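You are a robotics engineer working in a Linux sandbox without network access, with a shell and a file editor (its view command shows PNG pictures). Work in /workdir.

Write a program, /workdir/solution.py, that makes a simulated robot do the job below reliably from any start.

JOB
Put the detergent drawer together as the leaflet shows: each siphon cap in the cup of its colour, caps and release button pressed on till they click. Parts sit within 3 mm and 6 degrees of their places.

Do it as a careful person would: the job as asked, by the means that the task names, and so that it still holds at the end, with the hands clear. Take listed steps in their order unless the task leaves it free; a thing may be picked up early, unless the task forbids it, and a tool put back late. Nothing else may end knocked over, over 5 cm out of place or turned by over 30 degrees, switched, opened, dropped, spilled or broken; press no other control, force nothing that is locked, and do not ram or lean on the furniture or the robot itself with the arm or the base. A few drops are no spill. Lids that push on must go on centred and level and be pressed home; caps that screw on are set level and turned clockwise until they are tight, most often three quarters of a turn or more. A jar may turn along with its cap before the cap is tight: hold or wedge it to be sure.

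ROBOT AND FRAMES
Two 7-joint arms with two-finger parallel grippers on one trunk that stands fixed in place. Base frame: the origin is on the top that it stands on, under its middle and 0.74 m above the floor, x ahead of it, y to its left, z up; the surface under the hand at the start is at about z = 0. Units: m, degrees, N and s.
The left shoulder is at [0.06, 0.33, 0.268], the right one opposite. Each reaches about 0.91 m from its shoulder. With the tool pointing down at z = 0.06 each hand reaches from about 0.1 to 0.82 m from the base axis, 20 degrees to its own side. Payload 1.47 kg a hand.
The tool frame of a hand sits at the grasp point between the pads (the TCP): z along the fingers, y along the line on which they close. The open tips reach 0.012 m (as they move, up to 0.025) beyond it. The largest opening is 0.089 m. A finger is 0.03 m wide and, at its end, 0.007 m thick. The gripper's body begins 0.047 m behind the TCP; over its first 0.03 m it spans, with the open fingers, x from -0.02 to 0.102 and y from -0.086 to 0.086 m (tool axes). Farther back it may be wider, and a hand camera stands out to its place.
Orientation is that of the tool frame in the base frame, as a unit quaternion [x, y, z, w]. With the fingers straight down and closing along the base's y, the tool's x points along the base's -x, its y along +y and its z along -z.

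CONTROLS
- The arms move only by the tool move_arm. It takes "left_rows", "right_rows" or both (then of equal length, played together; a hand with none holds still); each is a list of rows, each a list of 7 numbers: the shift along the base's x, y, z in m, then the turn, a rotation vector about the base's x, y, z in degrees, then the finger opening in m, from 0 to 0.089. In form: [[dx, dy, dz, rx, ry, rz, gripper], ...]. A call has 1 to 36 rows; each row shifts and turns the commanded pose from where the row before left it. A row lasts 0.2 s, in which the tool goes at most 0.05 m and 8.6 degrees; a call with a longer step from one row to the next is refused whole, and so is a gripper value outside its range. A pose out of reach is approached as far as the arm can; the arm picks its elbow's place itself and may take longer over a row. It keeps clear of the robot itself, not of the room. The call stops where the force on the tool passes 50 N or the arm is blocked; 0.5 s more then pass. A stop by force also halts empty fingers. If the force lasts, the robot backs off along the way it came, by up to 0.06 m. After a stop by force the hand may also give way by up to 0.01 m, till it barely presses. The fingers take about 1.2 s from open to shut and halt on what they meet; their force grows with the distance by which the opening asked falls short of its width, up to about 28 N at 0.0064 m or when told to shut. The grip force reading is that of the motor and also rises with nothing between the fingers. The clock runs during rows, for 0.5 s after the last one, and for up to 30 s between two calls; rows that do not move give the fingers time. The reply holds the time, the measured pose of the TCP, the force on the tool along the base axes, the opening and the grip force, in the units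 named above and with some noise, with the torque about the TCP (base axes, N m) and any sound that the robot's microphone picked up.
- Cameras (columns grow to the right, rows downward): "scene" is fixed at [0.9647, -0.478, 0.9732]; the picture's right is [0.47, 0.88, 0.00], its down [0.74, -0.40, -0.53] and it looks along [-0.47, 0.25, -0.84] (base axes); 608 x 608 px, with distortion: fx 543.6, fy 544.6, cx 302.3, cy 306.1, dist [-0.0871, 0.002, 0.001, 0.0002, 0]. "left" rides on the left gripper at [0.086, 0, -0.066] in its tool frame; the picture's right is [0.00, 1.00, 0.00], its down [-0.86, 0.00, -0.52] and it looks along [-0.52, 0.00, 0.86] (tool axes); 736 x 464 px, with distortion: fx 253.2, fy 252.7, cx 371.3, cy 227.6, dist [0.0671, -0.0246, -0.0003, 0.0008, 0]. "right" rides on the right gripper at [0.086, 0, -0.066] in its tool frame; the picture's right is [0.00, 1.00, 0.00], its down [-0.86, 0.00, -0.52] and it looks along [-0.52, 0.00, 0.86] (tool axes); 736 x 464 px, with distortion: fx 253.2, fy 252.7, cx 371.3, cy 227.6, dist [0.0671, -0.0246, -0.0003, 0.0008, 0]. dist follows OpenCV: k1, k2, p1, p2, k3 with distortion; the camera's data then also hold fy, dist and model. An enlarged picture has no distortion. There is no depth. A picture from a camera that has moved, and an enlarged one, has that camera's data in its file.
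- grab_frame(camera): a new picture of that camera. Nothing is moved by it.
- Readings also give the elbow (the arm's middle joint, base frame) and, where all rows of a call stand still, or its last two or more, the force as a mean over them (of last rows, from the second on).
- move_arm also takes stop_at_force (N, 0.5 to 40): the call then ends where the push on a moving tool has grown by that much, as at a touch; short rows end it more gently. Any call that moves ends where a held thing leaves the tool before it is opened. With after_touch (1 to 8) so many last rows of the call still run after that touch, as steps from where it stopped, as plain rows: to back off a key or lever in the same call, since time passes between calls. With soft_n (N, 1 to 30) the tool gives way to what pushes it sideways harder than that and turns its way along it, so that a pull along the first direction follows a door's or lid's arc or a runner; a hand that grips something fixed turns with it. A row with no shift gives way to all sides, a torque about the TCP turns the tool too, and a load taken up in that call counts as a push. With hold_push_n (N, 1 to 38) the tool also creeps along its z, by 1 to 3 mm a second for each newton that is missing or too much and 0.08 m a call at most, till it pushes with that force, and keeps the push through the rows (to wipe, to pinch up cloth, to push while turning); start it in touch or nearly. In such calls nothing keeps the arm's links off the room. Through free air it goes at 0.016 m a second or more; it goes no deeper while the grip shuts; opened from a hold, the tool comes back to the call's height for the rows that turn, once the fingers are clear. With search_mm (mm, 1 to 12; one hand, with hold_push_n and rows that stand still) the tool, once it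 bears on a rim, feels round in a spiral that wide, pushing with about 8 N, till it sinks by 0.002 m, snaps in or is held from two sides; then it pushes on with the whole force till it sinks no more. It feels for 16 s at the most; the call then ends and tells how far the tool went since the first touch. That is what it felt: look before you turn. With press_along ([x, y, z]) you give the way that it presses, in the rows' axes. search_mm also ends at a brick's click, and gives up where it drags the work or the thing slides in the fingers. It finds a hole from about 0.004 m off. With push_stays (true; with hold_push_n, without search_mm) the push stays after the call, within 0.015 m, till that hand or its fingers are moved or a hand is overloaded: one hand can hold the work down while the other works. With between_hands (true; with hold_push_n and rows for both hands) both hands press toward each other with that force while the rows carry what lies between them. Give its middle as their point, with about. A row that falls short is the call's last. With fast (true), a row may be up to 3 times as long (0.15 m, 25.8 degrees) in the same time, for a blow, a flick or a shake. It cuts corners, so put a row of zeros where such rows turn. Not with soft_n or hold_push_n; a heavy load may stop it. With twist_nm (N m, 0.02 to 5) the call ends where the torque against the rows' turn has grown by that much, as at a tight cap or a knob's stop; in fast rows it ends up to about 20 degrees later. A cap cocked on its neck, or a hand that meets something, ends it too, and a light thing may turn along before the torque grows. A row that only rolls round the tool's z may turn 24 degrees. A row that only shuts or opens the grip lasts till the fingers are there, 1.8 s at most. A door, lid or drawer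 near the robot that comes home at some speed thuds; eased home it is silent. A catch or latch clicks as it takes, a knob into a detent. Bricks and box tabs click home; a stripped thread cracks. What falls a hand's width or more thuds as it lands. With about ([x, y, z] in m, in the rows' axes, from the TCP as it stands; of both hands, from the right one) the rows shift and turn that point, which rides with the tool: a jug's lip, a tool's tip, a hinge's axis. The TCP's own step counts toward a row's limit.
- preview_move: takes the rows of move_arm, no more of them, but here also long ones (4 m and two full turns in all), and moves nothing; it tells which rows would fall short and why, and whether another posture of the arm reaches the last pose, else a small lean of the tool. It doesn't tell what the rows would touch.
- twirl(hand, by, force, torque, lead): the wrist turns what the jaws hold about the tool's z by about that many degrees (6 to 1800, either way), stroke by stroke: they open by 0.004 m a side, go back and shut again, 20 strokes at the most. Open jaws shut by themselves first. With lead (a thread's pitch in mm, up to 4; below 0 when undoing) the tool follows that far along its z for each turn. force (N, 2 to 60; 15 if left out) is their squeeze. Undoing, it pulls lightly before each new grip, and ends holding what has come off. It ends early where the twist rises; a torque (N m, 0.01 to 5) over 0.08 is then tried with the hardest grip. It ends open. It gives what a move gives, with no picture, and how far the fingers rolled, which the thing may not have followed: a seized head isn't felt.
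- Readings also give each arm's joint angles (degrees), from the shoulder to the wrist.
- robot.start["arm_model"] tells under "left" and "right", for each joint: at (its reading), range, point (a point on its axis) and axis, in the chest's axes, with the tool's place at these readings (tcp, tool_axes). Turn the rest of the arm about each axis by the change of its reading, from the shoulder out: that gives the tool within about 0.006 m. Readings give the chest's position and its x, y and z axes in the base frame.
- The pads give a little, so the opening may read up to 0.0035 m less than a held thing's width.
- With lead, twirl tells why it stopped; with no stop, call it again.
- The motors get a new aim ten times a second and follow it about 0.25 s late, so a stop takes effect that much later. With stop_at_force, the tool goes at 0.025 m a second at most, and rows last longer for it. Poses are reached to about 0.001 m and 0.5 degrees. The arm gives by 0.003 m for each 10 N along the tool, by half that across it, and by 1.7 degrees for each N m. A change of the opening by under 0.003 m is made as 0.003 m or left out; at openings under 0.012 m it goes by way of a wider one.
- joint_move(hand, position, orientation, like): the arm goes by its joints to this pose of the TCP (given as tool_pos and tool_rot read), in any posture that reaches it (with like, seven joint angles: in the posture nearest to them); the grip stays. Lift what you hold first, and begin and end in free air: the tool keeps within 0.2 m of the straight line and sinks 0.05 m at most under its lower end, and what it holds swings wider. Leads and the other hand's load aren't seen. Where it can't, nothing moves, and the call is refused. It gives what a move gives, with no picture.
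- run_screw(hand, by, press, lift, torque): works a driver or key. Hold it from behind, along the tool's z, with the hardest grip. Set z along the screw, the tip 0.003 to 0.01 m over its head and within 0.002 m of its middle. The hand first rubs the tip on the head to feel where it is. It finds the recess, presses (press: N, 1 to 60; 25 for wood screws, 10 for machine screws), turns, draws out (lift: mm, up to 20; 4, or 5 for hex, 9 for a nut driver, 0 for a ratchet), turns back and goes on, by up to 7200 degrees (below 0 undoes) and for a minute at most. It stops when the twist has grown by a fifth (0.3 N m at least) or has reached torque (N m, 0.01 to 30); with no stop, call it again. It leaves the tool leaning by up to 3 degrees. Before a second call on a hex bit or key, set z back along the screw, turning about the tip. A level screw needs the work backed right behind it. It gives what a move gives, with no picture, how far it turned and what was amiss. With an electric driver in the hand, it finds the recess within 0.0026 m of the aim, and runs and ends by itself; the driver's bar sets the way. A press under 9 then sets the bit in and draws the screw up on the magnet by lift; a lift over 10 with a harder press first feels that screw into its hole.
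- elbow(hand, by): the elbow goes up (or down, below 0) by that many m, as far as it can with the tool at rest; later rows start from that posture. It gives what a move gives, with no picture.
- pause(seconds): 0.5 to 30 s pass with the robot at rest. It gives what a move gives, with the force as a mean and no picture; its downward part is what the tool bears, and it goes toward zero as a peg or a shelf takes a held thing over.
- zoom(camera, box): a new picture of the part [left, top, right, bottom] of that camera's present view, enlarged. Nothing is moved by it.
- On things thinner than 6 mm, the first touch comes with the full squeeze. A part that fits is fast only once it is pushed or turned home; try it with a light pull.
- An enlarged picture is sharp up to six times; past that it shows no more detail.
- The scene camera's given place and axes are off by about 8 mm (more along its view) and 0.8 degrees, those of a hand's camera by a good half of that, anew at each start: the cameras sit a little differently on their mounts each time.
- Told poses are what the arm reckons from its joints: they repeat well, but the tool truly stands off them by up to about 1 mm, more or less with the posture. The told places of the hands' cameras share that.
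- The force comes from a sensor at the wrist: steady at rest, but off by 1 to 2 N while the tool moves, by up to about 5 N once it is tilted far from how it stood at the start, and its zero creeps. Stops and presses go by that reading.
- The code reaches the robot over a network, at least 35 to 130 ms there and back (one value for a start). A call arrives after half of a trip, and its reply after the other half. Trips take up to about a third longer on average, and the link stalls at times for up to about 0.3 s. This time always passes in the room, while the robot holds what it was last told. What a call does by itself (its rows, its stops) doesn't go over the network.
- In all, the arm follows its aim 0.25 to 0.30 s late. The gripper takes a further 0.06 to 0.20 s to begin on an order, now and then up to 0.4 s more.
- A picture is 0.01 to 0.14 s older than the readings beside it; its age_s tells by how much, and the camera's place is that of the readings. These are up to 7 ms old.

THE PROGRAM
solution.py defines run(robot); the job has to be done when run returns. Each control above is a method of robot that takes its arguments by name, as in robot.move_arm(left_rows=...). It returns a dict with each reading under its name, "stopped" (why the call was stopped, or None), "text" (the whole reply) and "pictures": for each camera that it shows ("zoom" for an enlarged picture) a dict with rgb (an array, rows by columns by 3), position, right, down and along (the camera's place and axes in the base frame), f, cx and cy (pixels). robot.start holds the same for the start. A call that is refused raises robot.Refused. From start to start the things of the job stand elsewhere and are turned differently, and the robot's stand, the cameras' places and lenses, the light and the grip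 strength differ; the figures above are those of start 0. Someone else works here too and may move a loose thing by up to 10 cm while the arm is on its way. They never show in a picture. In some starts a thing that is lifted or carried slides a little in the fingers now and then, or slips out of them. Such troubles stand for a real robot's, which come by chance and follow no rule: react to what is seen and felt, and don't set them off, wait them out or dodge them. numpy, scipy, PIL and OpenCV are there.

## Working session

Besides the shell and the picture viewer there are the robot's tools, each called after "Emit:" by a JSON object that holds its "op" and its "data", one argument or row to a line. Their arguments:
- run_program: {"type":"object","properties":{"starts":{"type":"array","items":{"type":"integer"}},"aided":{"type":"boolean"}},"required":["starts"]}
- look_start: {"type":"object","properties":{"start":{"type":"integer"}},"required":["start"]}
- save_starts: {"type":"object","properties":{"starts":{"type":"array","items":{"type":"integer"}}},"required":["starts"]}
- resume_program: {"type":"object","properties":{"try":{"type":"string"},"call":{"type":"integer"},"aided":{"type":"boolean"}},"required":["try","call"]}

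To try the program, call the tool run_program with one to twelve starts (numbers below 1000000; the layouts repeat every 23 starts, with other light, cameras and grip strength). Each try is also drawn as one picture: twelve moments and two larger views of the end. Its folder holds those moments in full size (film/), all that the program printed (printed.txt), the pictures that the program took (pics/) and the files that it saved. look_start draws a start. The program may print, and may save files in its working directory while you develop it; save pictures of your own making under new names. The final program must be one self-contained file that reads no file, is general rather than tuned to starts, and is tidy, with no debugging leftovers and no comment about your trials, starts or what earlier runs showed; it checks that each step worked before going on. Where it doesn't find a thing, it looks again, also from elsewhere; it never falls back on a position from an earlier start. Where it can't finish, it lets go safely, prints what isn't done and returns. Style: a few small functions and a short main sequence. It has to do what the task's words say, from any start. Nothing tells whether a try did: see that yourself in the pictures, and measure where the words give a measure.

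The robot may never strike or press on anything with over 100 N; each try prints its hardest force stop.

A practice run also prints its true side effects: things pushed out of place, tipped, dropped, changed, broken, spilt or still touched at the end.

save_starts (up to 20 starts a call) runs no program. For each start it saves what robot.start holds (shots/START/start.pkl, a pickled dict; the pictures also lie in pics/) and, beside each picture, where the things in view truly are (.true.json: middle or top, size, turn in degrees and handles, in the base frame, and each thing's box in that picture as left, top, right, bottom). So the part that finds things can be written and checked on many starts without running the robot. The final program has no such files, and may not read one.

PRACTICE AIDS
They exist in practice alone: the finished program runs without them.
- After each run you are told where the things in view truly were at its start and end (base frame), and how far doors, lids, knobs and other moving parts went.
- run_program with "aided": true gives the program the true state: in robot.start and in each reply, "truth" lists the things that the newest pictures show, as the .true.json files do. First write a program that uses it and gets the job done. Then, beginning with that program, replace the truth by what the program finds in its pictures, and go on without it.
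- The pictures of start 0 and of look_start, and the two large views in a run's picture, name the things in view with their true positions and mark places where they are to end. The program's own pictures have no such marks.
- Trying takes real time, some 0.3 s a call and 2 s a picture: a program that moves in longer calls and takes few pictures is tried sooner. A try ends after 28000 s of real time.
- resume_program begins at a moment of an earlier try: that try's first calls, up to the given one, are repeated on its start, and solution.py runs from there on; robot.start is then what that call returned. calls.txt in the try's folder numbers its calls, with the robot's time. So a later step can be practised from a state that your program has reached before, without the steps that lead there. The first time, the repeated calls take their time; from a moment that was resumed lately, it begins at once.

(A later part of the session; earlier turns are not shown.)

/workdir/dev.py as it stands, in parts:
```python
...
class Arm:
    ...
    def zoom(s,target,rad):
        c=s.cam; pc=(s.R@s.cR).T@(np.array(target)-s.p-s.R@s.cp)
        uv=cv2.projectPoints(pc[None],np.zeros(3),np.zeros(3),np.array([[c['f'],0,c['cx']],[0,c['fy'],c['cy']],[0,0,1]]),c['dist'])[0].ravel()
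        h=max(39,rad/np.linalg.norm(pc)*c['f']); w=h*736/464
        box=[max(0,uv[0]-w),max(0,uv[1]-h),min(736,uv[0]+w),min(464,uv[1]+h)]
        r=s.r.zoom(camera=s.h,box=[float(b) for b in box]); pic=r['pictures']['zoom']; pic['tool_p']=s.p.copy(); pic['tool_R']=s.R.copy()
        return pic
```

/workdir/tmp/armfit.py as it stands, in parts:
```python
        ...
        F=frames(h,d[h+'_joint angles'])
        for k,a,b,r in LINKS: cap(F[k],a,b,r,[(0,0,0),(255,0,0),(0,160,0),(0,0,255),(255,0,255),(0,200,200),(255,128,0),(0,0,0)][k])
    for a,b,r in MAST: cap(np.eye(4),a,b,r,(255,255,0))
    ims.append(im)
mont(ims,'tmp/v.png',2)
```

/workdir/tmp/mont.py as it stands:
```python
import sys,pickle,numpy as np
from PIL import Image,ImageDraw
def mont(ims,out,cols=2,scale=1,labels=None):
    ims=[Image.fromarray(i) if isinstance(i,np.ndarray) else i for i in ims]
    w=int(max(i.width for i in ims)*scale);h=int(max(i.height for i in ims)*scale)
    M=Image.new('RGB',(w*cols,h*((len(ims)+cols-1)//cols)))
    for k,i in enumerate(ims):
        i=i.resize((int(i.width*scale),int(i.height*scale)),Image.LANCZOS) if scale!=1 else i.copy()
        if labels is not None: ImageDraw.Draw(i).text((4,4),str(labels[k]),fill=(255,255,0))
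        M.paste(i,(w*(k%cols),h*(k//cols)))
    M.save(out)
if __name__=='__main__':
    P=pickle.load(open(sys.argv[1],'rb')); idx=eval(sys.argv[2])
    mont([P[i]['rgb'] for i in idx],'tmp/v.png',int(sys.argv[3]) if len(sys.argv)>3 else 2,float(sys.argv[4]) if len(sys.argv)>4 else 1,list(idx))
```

View /workdir/tmp/v.png

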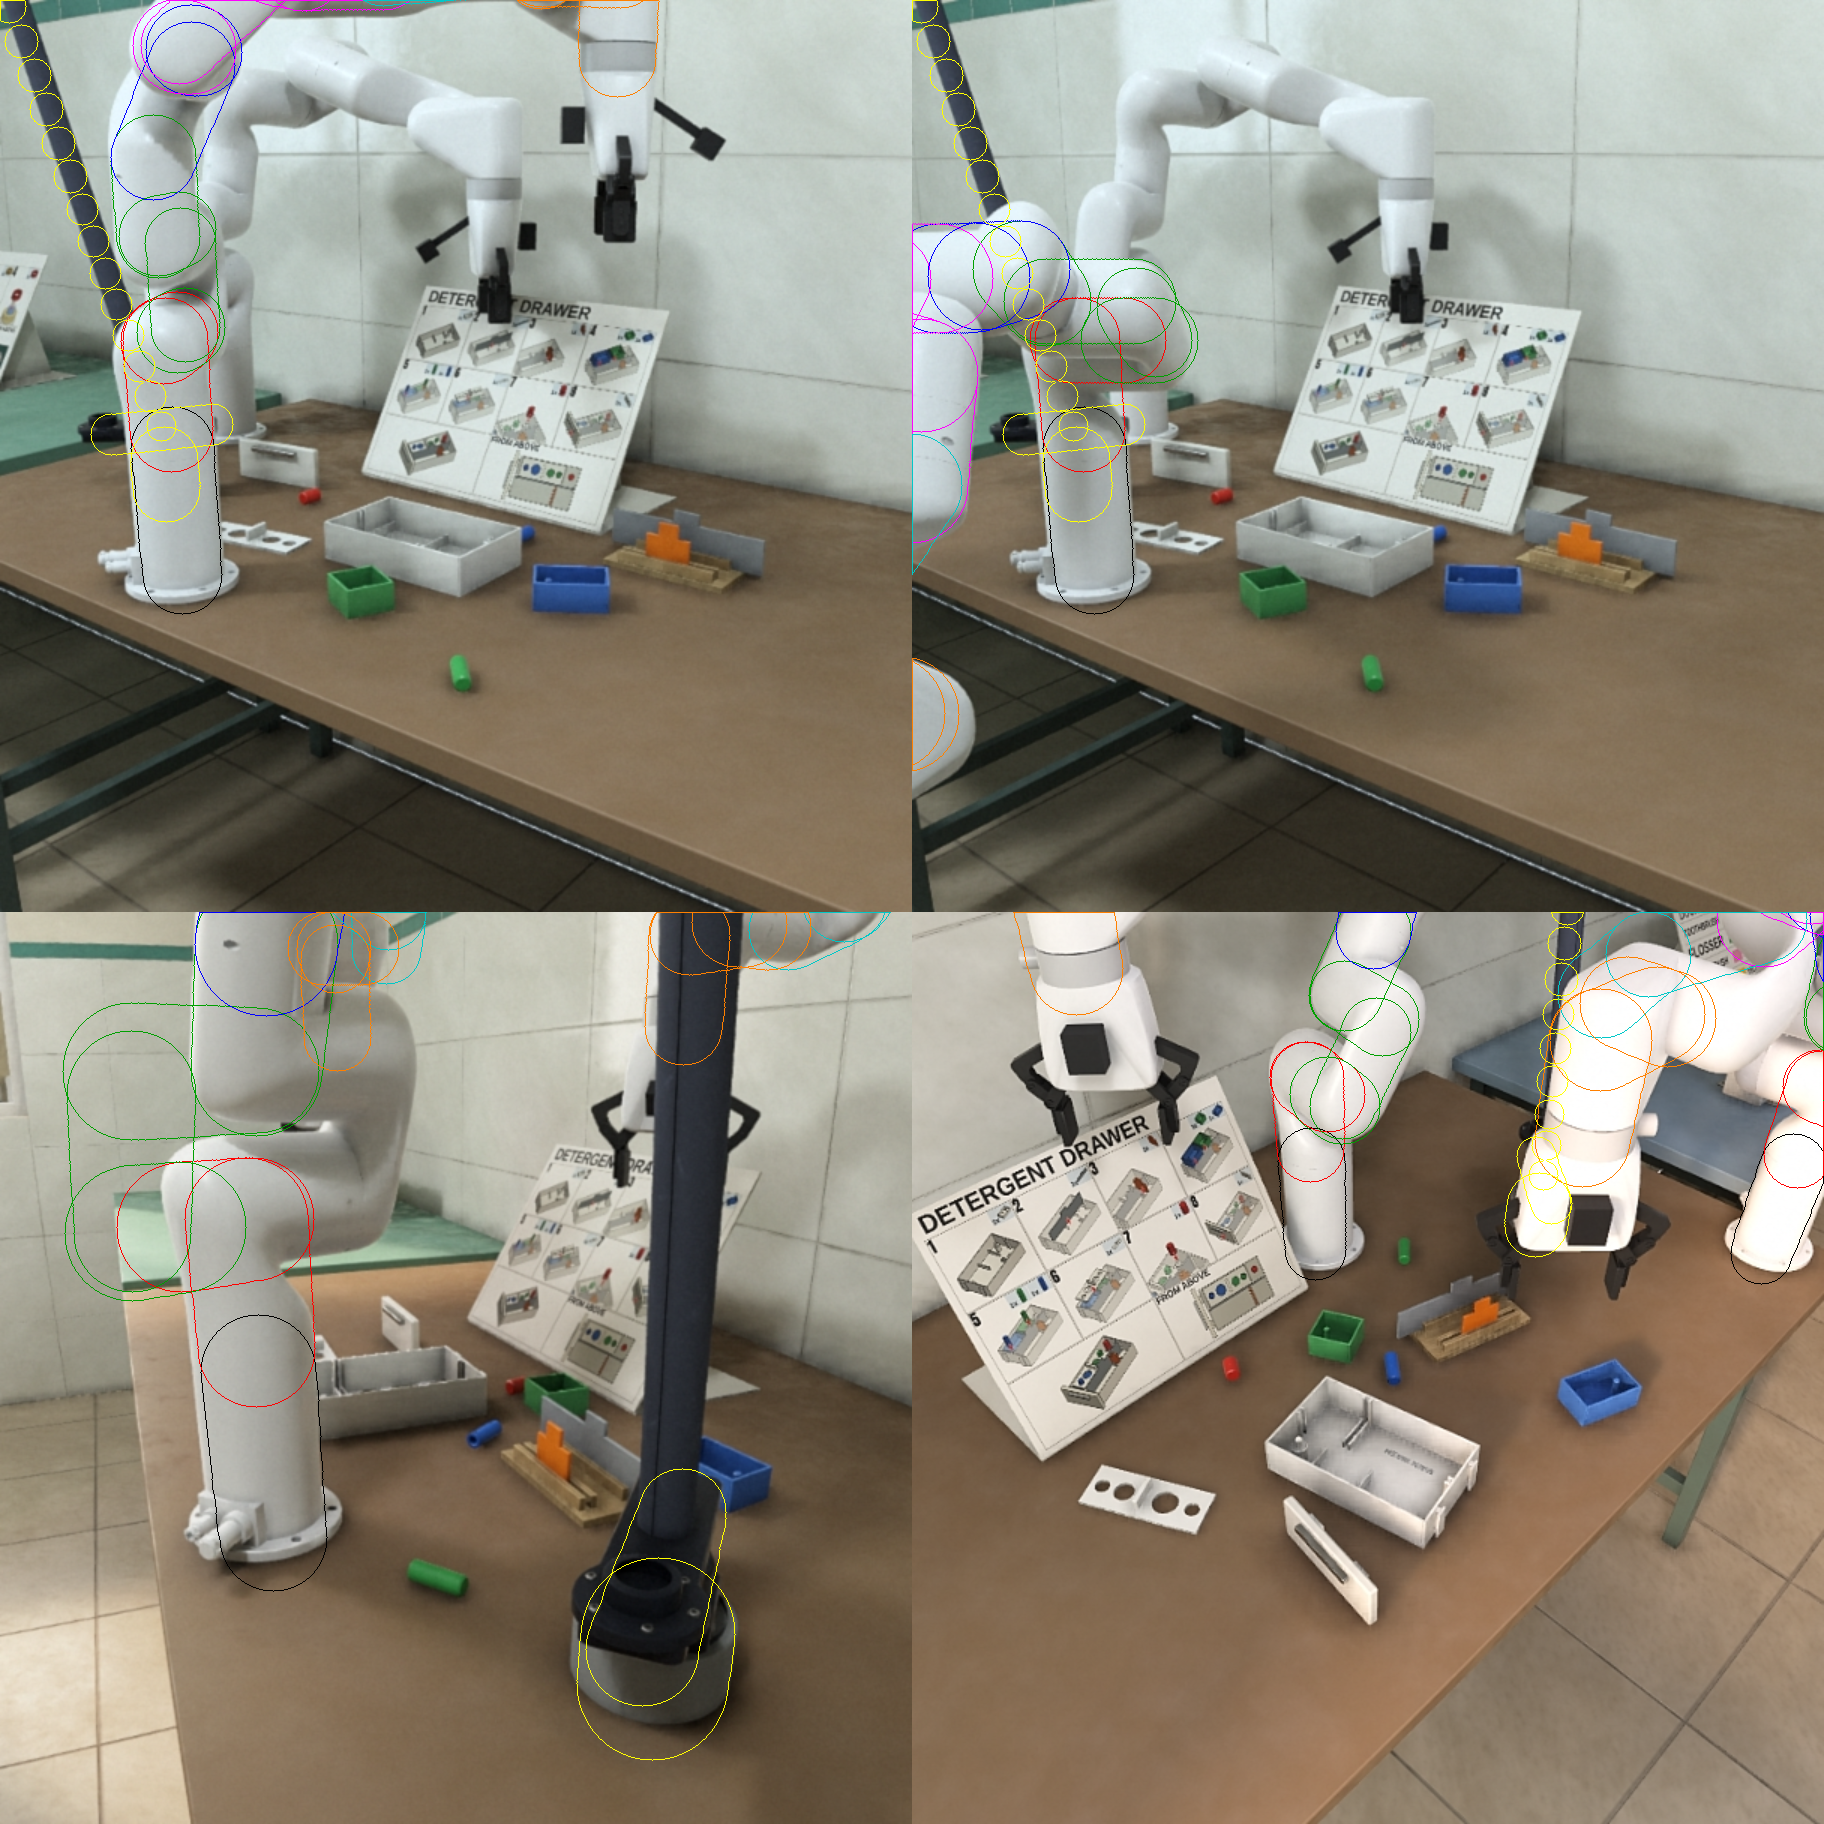

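```bash
cd /workdir; cat > tmp/links.txt <<'E'
LINKS=[(0,(0,0,-268),(0,0,-120),47),(1,(0,0,-100),(0,-15,0),47),(2,(0,20,0),(0,65,0),47),(2,(0,70,0),(0,70,105),44),(2,(0,60,110),(0,0,110),44),(2,(0,0,110),(0,0,190),45),
(3,(0,0,190),(52,15,293),45),(4,(52,0,293),(52,-60,293),45),(4,(52,-60,293),(-15,-45,370),42),(4,(-25,0,390),(-25,0,480),42),(5,(-25,0,480),(-25,50,570),38),(5,(-25,50,570),(-25,50,635),38),(6,(-25,20,635),(-25,-10,635),40),(6,(-25,0,635),(-101,0,635),40),(6,(-101,0,635),(-101,0,720),39),(6,(-40,0,640),(-90,0,680),38)]
MAST=[((0,0,0),(0,0,40),50),((-85,0,80),(60,0,85),30),((0,0,90),(-230,0,900),25)]
E
sed -i 's/cap(F\[k\],a,b,r,/cap(F[k]@np.diag([1,1 if h=="right" else -1,1,1]),a,b,r,/' tmp/armfit.py; sed -i "s/mont(ims,'tmp\/v.png',2)/mont([i[:620] for i in ims],'tmp\/v.png',2)/" tmp/armfit.py; python3 tmp/armfit.py "[3,4,11,2]"
```

```text
(no output)
```

View /workdir/tmp/v.png

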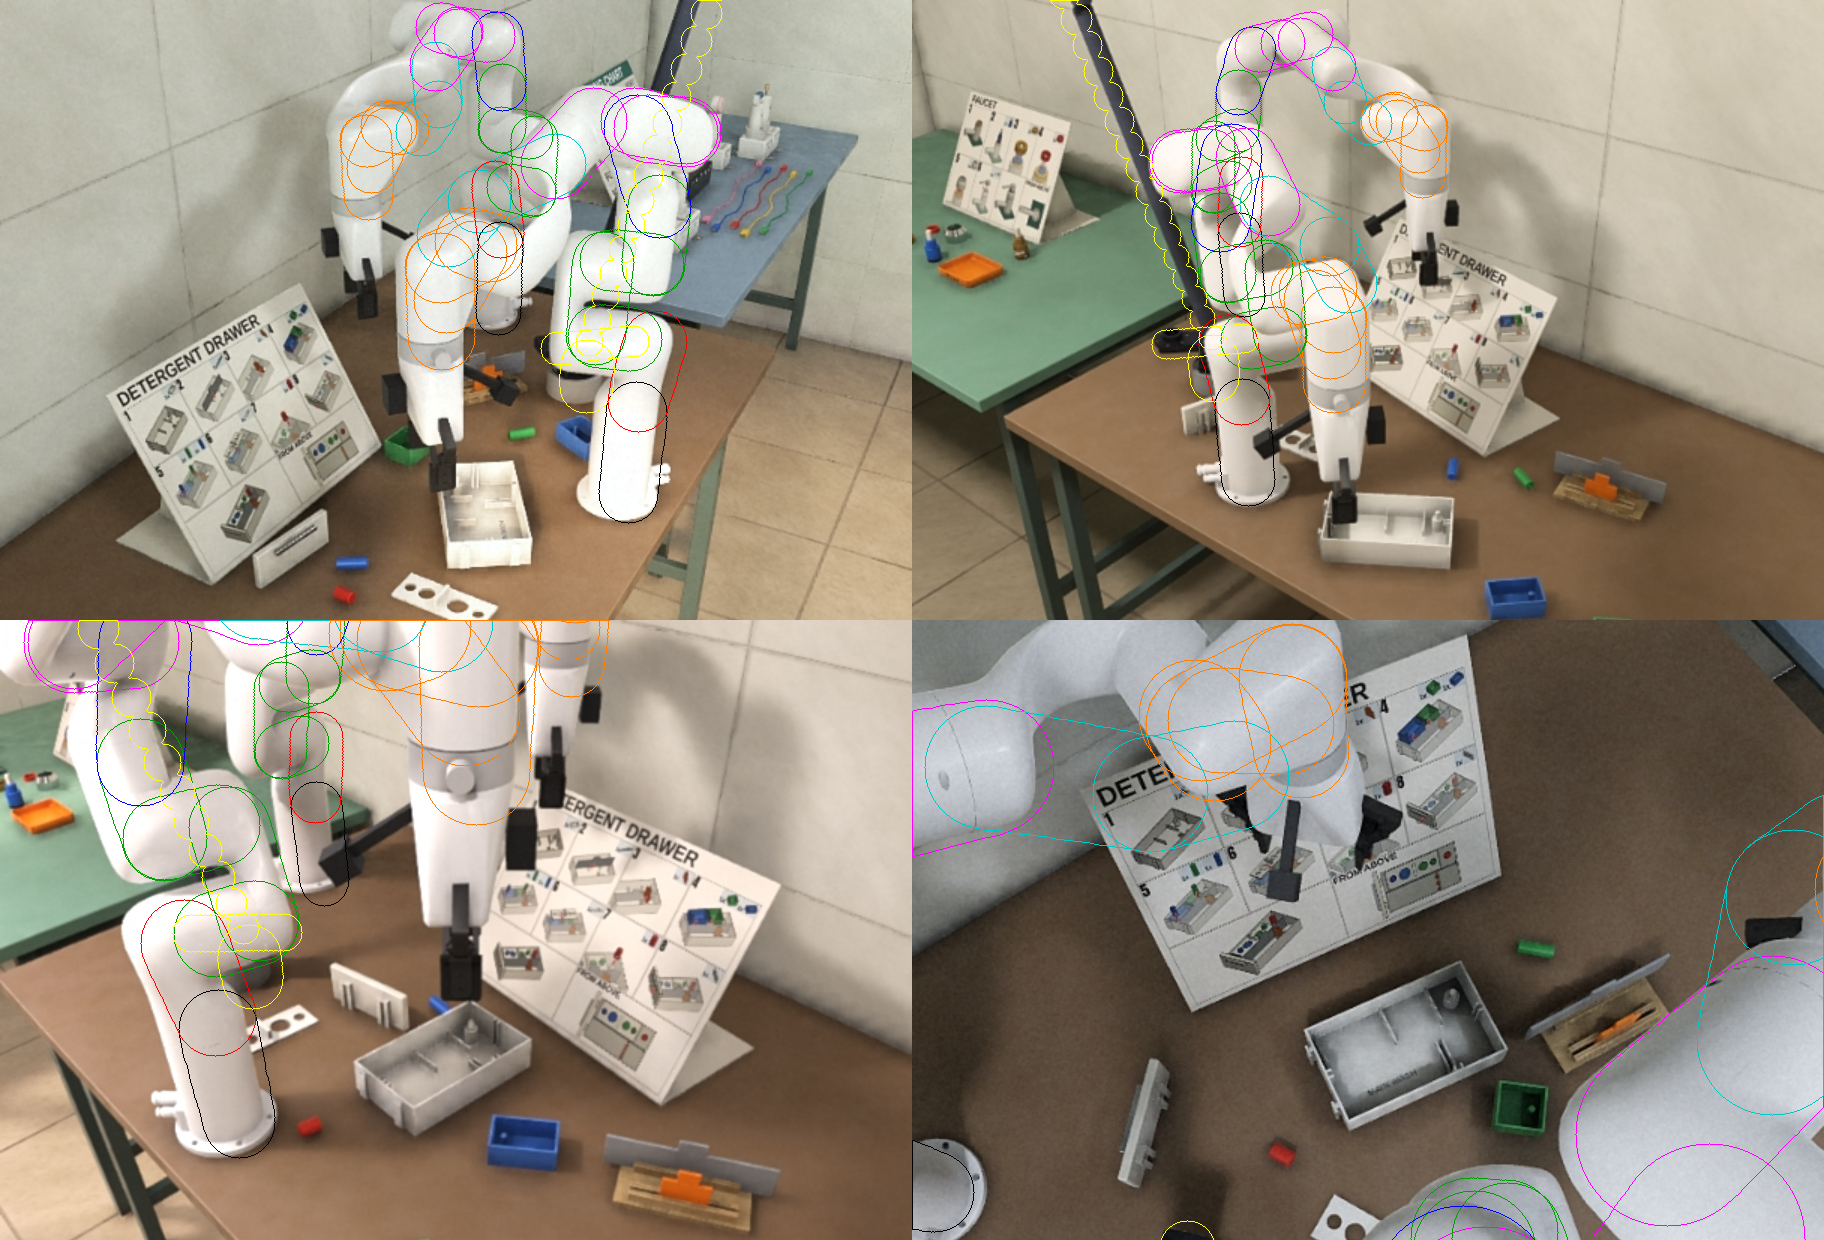

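```bash
cd /workdir; cat > solution.py <<'E'
import sys; sys.path.insert(0,'/workdir')
import numpy as np, pickle, time
def run(robot):
    r=robot.start; out=[]; H=('left','right'); t0=time.time()
    def shoot(c):
        h,w=robot.start['pictures'][c]['rgb'].shape[:2]
        p=robot.zoom(camera=c,box=[0,0,w,h])['pictures']['zoom']; p['cam']=c; p['read']={k:v for k,v in r.items() if k not in('pictures','text','truth')}; out.append(p)
    r=robot.move_arm(**{h+'_rows':[[0,0,(0.45-r[h+'_tool_pos'][2])/5,0,0,0,0.089]]*5 for h in H})
    shoot('scene')
    s={h:-np.sign(r[h+'_joint angles'][6])*(1 if h=='left' else -1) for h in H}
    for k in range(3):
        if k: r=robot.move_arm(**{h+'_rows':[[0,0,0,0,0,float(s[h]*23),0.089]]*5 for h in H})
        for h in H: shoot(h)
        print(r['clock'],r['stopped'],[r[h+'_joint angles'] for h in H])
    pickle.dump(out,open('pics.pkl','wb')); print(time.time()-t0)
E
```

```text
(no output)
```

Emit:
{"op": "run_program", "data": {
  "starts": [0,3,6]
}}

```text
start 0: the program ran to its end; ended at 6 s after 10 calls; force stops 0; side effects: none; picture: runs/009_start0/film.png
truly, at the start (base frame, m): detergent drawer middle [0.374, -0.256, 0.023], turned -160.0 degrees; drawer divider middle [0.076, -0.129, 0.036], turned 101.0 degrees; liquid flap middle [0.119, -0.121, 0.035], turned -169.0 degrees; softener cup middle [0.229, -0.048, 0.016], turned -107.0 degrees; bleach cup middle [0.269, 0.113, 0.016], turned -151.0 degrees; cup cover middle [0.686, -0.34, 0.009], turned 152.0 degrees; drawer front middle [0.659, -0.594, 0.029], turned 128.0 degrees; blue siphon cap middle [0.637, -0.44, 0.008], turned 111.0 degrees; green siphon cap middle [0.226, -0.346, 0.008], turned -61.0 degrees; release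 button middle [0.459, -0.484, 0.009], turned -163.0 degrees; leaflet middle [0.249, -0.566, 0.133], turned 139.0 degrees
truly, at the end (base frame, m): detergent drawer middle [0.374, -0.256, 0.023], turned -160.0 degrees; drawer divider middle [0.076, -0.129, 0.036], turned 101.0 degrees; liquid flap middle [0.119, -0.121, 0.035], turned -169.0 degrees; softener cup middle [0.229, -0.048, 0.016], turned -107.0 degrees; bleach cup middle [0.269, 0.113, 0.016], turned -151.0 degrees; cup cover middle [0.686, -0.34, 0.009], turned 152.0 degrees; drawer front middle [0.659, -0.594, 0.029], turned 128.0 degrees; blue siphon cap middle [0.637, -0.44, 0.008], turned 111.0 degrees; green siphon cap middle [0.226, -0.346, 0.008], turned -61.0 degrees; release button middle [0.459, -0.484, 0.009], turned -163.0 degrees; leaflet middle [0.249, -0.566, 0.133], turned 139.0 degrees
1.7 None [[35.0, 20.5, 9.4, 53.1, -3.4, 106.6, -137.1], [-57.2, -22.0, 29.0, 98.3, 10.7, 100.9, 152.1]]
3.7 None [[42.7, 20.5, -2.7, 52.8, 1.0, 106.8, -24.4], [-37.3, -19.0, 15.3, 98.4, 5.1, 100.0, 42.8]]
5.8 None [[50.5, 20.7, -14.8, 53.2, 5.4, 106.6, 88.2], [-17.8, -18.1, 0.8, 98.4, 0.2, 99.8, -67.2]]
22.282352209091187

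start 3: the program ran to its end; ended at 5 s after 10 calls; force stops 0; side effects: none; picture: runs/009_start3/film.png
truly, at the start (base frame, m): detergent drawer middle [0.286, 0.342, 0.023], turned -102.0 degrees; drawer divider middle [0.163, -0.067, 0.036], turned -172.0 degrees; liquid flap middle [0.157, -0.023, 0.035], turned -82.0 degrees; softener cup middle [0.055, 0.177, 0.016], turned 107.0 degrees; bleach cup middle [0.344, 0.12, 0.016], turned -141.0 degrees; cup cover middle [0.39, 0.493, 0.009], turned -47.0 degrees; drawer front middle [0.574, 0.352, 0.029], turned -55.0 degrees; blue siphon cap middle [0.494, 0.383, 0.008], turned -13.0 degrees; green siphon cap middle [0.146, 0.124, 0.008], turned -178.0 degrees; release button middle [0.52, 0.449, 0.009], turned -49.0 degrees; leaflet middle [0.6, 0.158, 0.133], turned -138.0 degrees; slotted block middle [0.16, -0.045, 0.01], turned -172.0 degrees
truly, at the end (base frame, m): detergent drawer middle [0.286, 0.342, 0.023], turned -102.0 degrees; drawer divider middle [0.163, -0.067, 0.036], turned -172.0 degrees; liquid flap middle [0.157, -0.023, 0.035], turned -82.0 degrees; softener cup middle [0.055, 0.177, 0.016], turned 107.0 degrees; bleach cup middle [0.344, 0.12, 0.016], turned -141.0 degrees; cup cover middle [0.39, 0.493, 0.009], turned -47.0 degrees; drawer front middle [0.574, 0.352, 0.029], turned -55.0 degrees; blue siphon cap middle [0.494, 0.383, 0.008], turned -13.0 degrees; green siphon cap middle [0.146, 0.124, 0.008], turned -178.0 degrees; release button middle [0.52, 0.449, 0.009], turned -49.0 degrees; leaflet middle [0.6, 0.158, 0.133], turned -138.0 degrees
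1.7 None [[-60.6, -11.5, 27.0, 90.8, 5.3, 99.4, 146.6], [40.1, 6.8, 7.6, 71.8, -0.9, 101.5, -132.5]]
3.5 None [[-46.8, -10.3, 15.6, 90.6, 2.9, 99.4, 33.7], [43.4, 7.0, 3.9, 71.5, -0.5, 101.6, -17.7]]
5.2 None [[-38.6, -10.1, 8.7, 90.8, 1.6, 99.2, -80.2], [46.9, 7.0, -0.2, 71.5, 0.1, 101.6, 96.9]]
21.598022937774658

start 6: the program ran to its end; ended at 6 s after 10 calls; force stops 0; side effects: none; picture: runs/009_start6/film.png
truly, at the start (base frame, m): detergent drawer middle [0.251, 0.232, 0.023], turned -1.0 degrees; drawer divider middle [0.257, 0.039, 0.036], turned -103.0 degrees; liquid flap middle [0.214, 0.049, 0.035], turned -13.0 degrees; softener cup middle [0.122, -0.026, 0.016], turned 117.0 degrees; bleach cup middle [0.198, -0.189, 0.016], turned 34.0 degrees; cup cover middle [0.229, 0.516, 0.009], turned 99.0 degrees; drawer front middle [0.382, 0.574, 0.029], turned -59.0 degrees; blue siphon cap middle [0.314, 0.374, 0.008], turned 157.0 degrees; green siphon cap middle [0.334, 0.089, 0.008], turned -42.0 degrees; leaflet middle [0.563, 0.284, 0.133], turned -77.0 degrees; slotted block middle [0.236, 0.044, 0.01], turned -103.0 degrees
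truly, at the end (base frame, m): detergent drawer middle [0.251, 0.232, 0.023], turned -1.0 degrees; drawer divider middle [0.257, 0.039, 0.036], turned -103.0 degrees; liquid flap middle [0.214, 0.049, 0.035], turned -13.0 degrees; softener cup middle [0.122, -0.026, 0.016], turned 117.0 degrees; bleach cup middle [0.198, -0.189, 0.016], turned 34.0 degrees; cup cover middle [0.229, 0.516, 0.009], turned 99.0 degrees; drawer front middle [0.382, 0.574, 0.029], turned -59.0 degrees; blue siphon cap middle [0.314, 0.374, 0.008], turned 157.0 degrees; green siphon cap middle [0.334, 0.089, 0.008], turned -42.0 degrees; release button middle [0.082, 0.614, 0.009], turned 150.0 degrees
1.8 None [[-48.7, -19.2, 17.2, 98.3, 5.6, 99.9, 148.6], [35.4, 22.5, 10.5, 50.0, -4.1, 107.8, -136.2]]
3.6 None [[-29.6, -17.9, 3.0, 98.3, 1.0, 99.8, 38.2], [43.3, 22.4, -2.3, 49.9, 0.9, 107.9, -23.3]]
5.4 None [[-14.7, -18.3, -8.1, 98.4, -2.7, 99.7, -72.9], [54.0, 22.6, -19.9, 50.8, 7.7, 107.4, 88.2]]
20.986796855926514
```

```bash
cd /workdir; ls runs; python3 - <<'E'
import sys,pickle,glob; sys.path.insert(0,'tmp')
from mont import mont
P=[p for f in sorted(glob.glob('runs/009*/pics.pkl'))[:2] for p in pickle.load(open(f,'rb'))[1:]]
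mont([p['rgb'] for p in P],'tmp/v.png',3,.85)
E
```

```text
003_start9
004_start9
005_start0
006_start9
008_start9
009_start0
009_start3
009_start6
```

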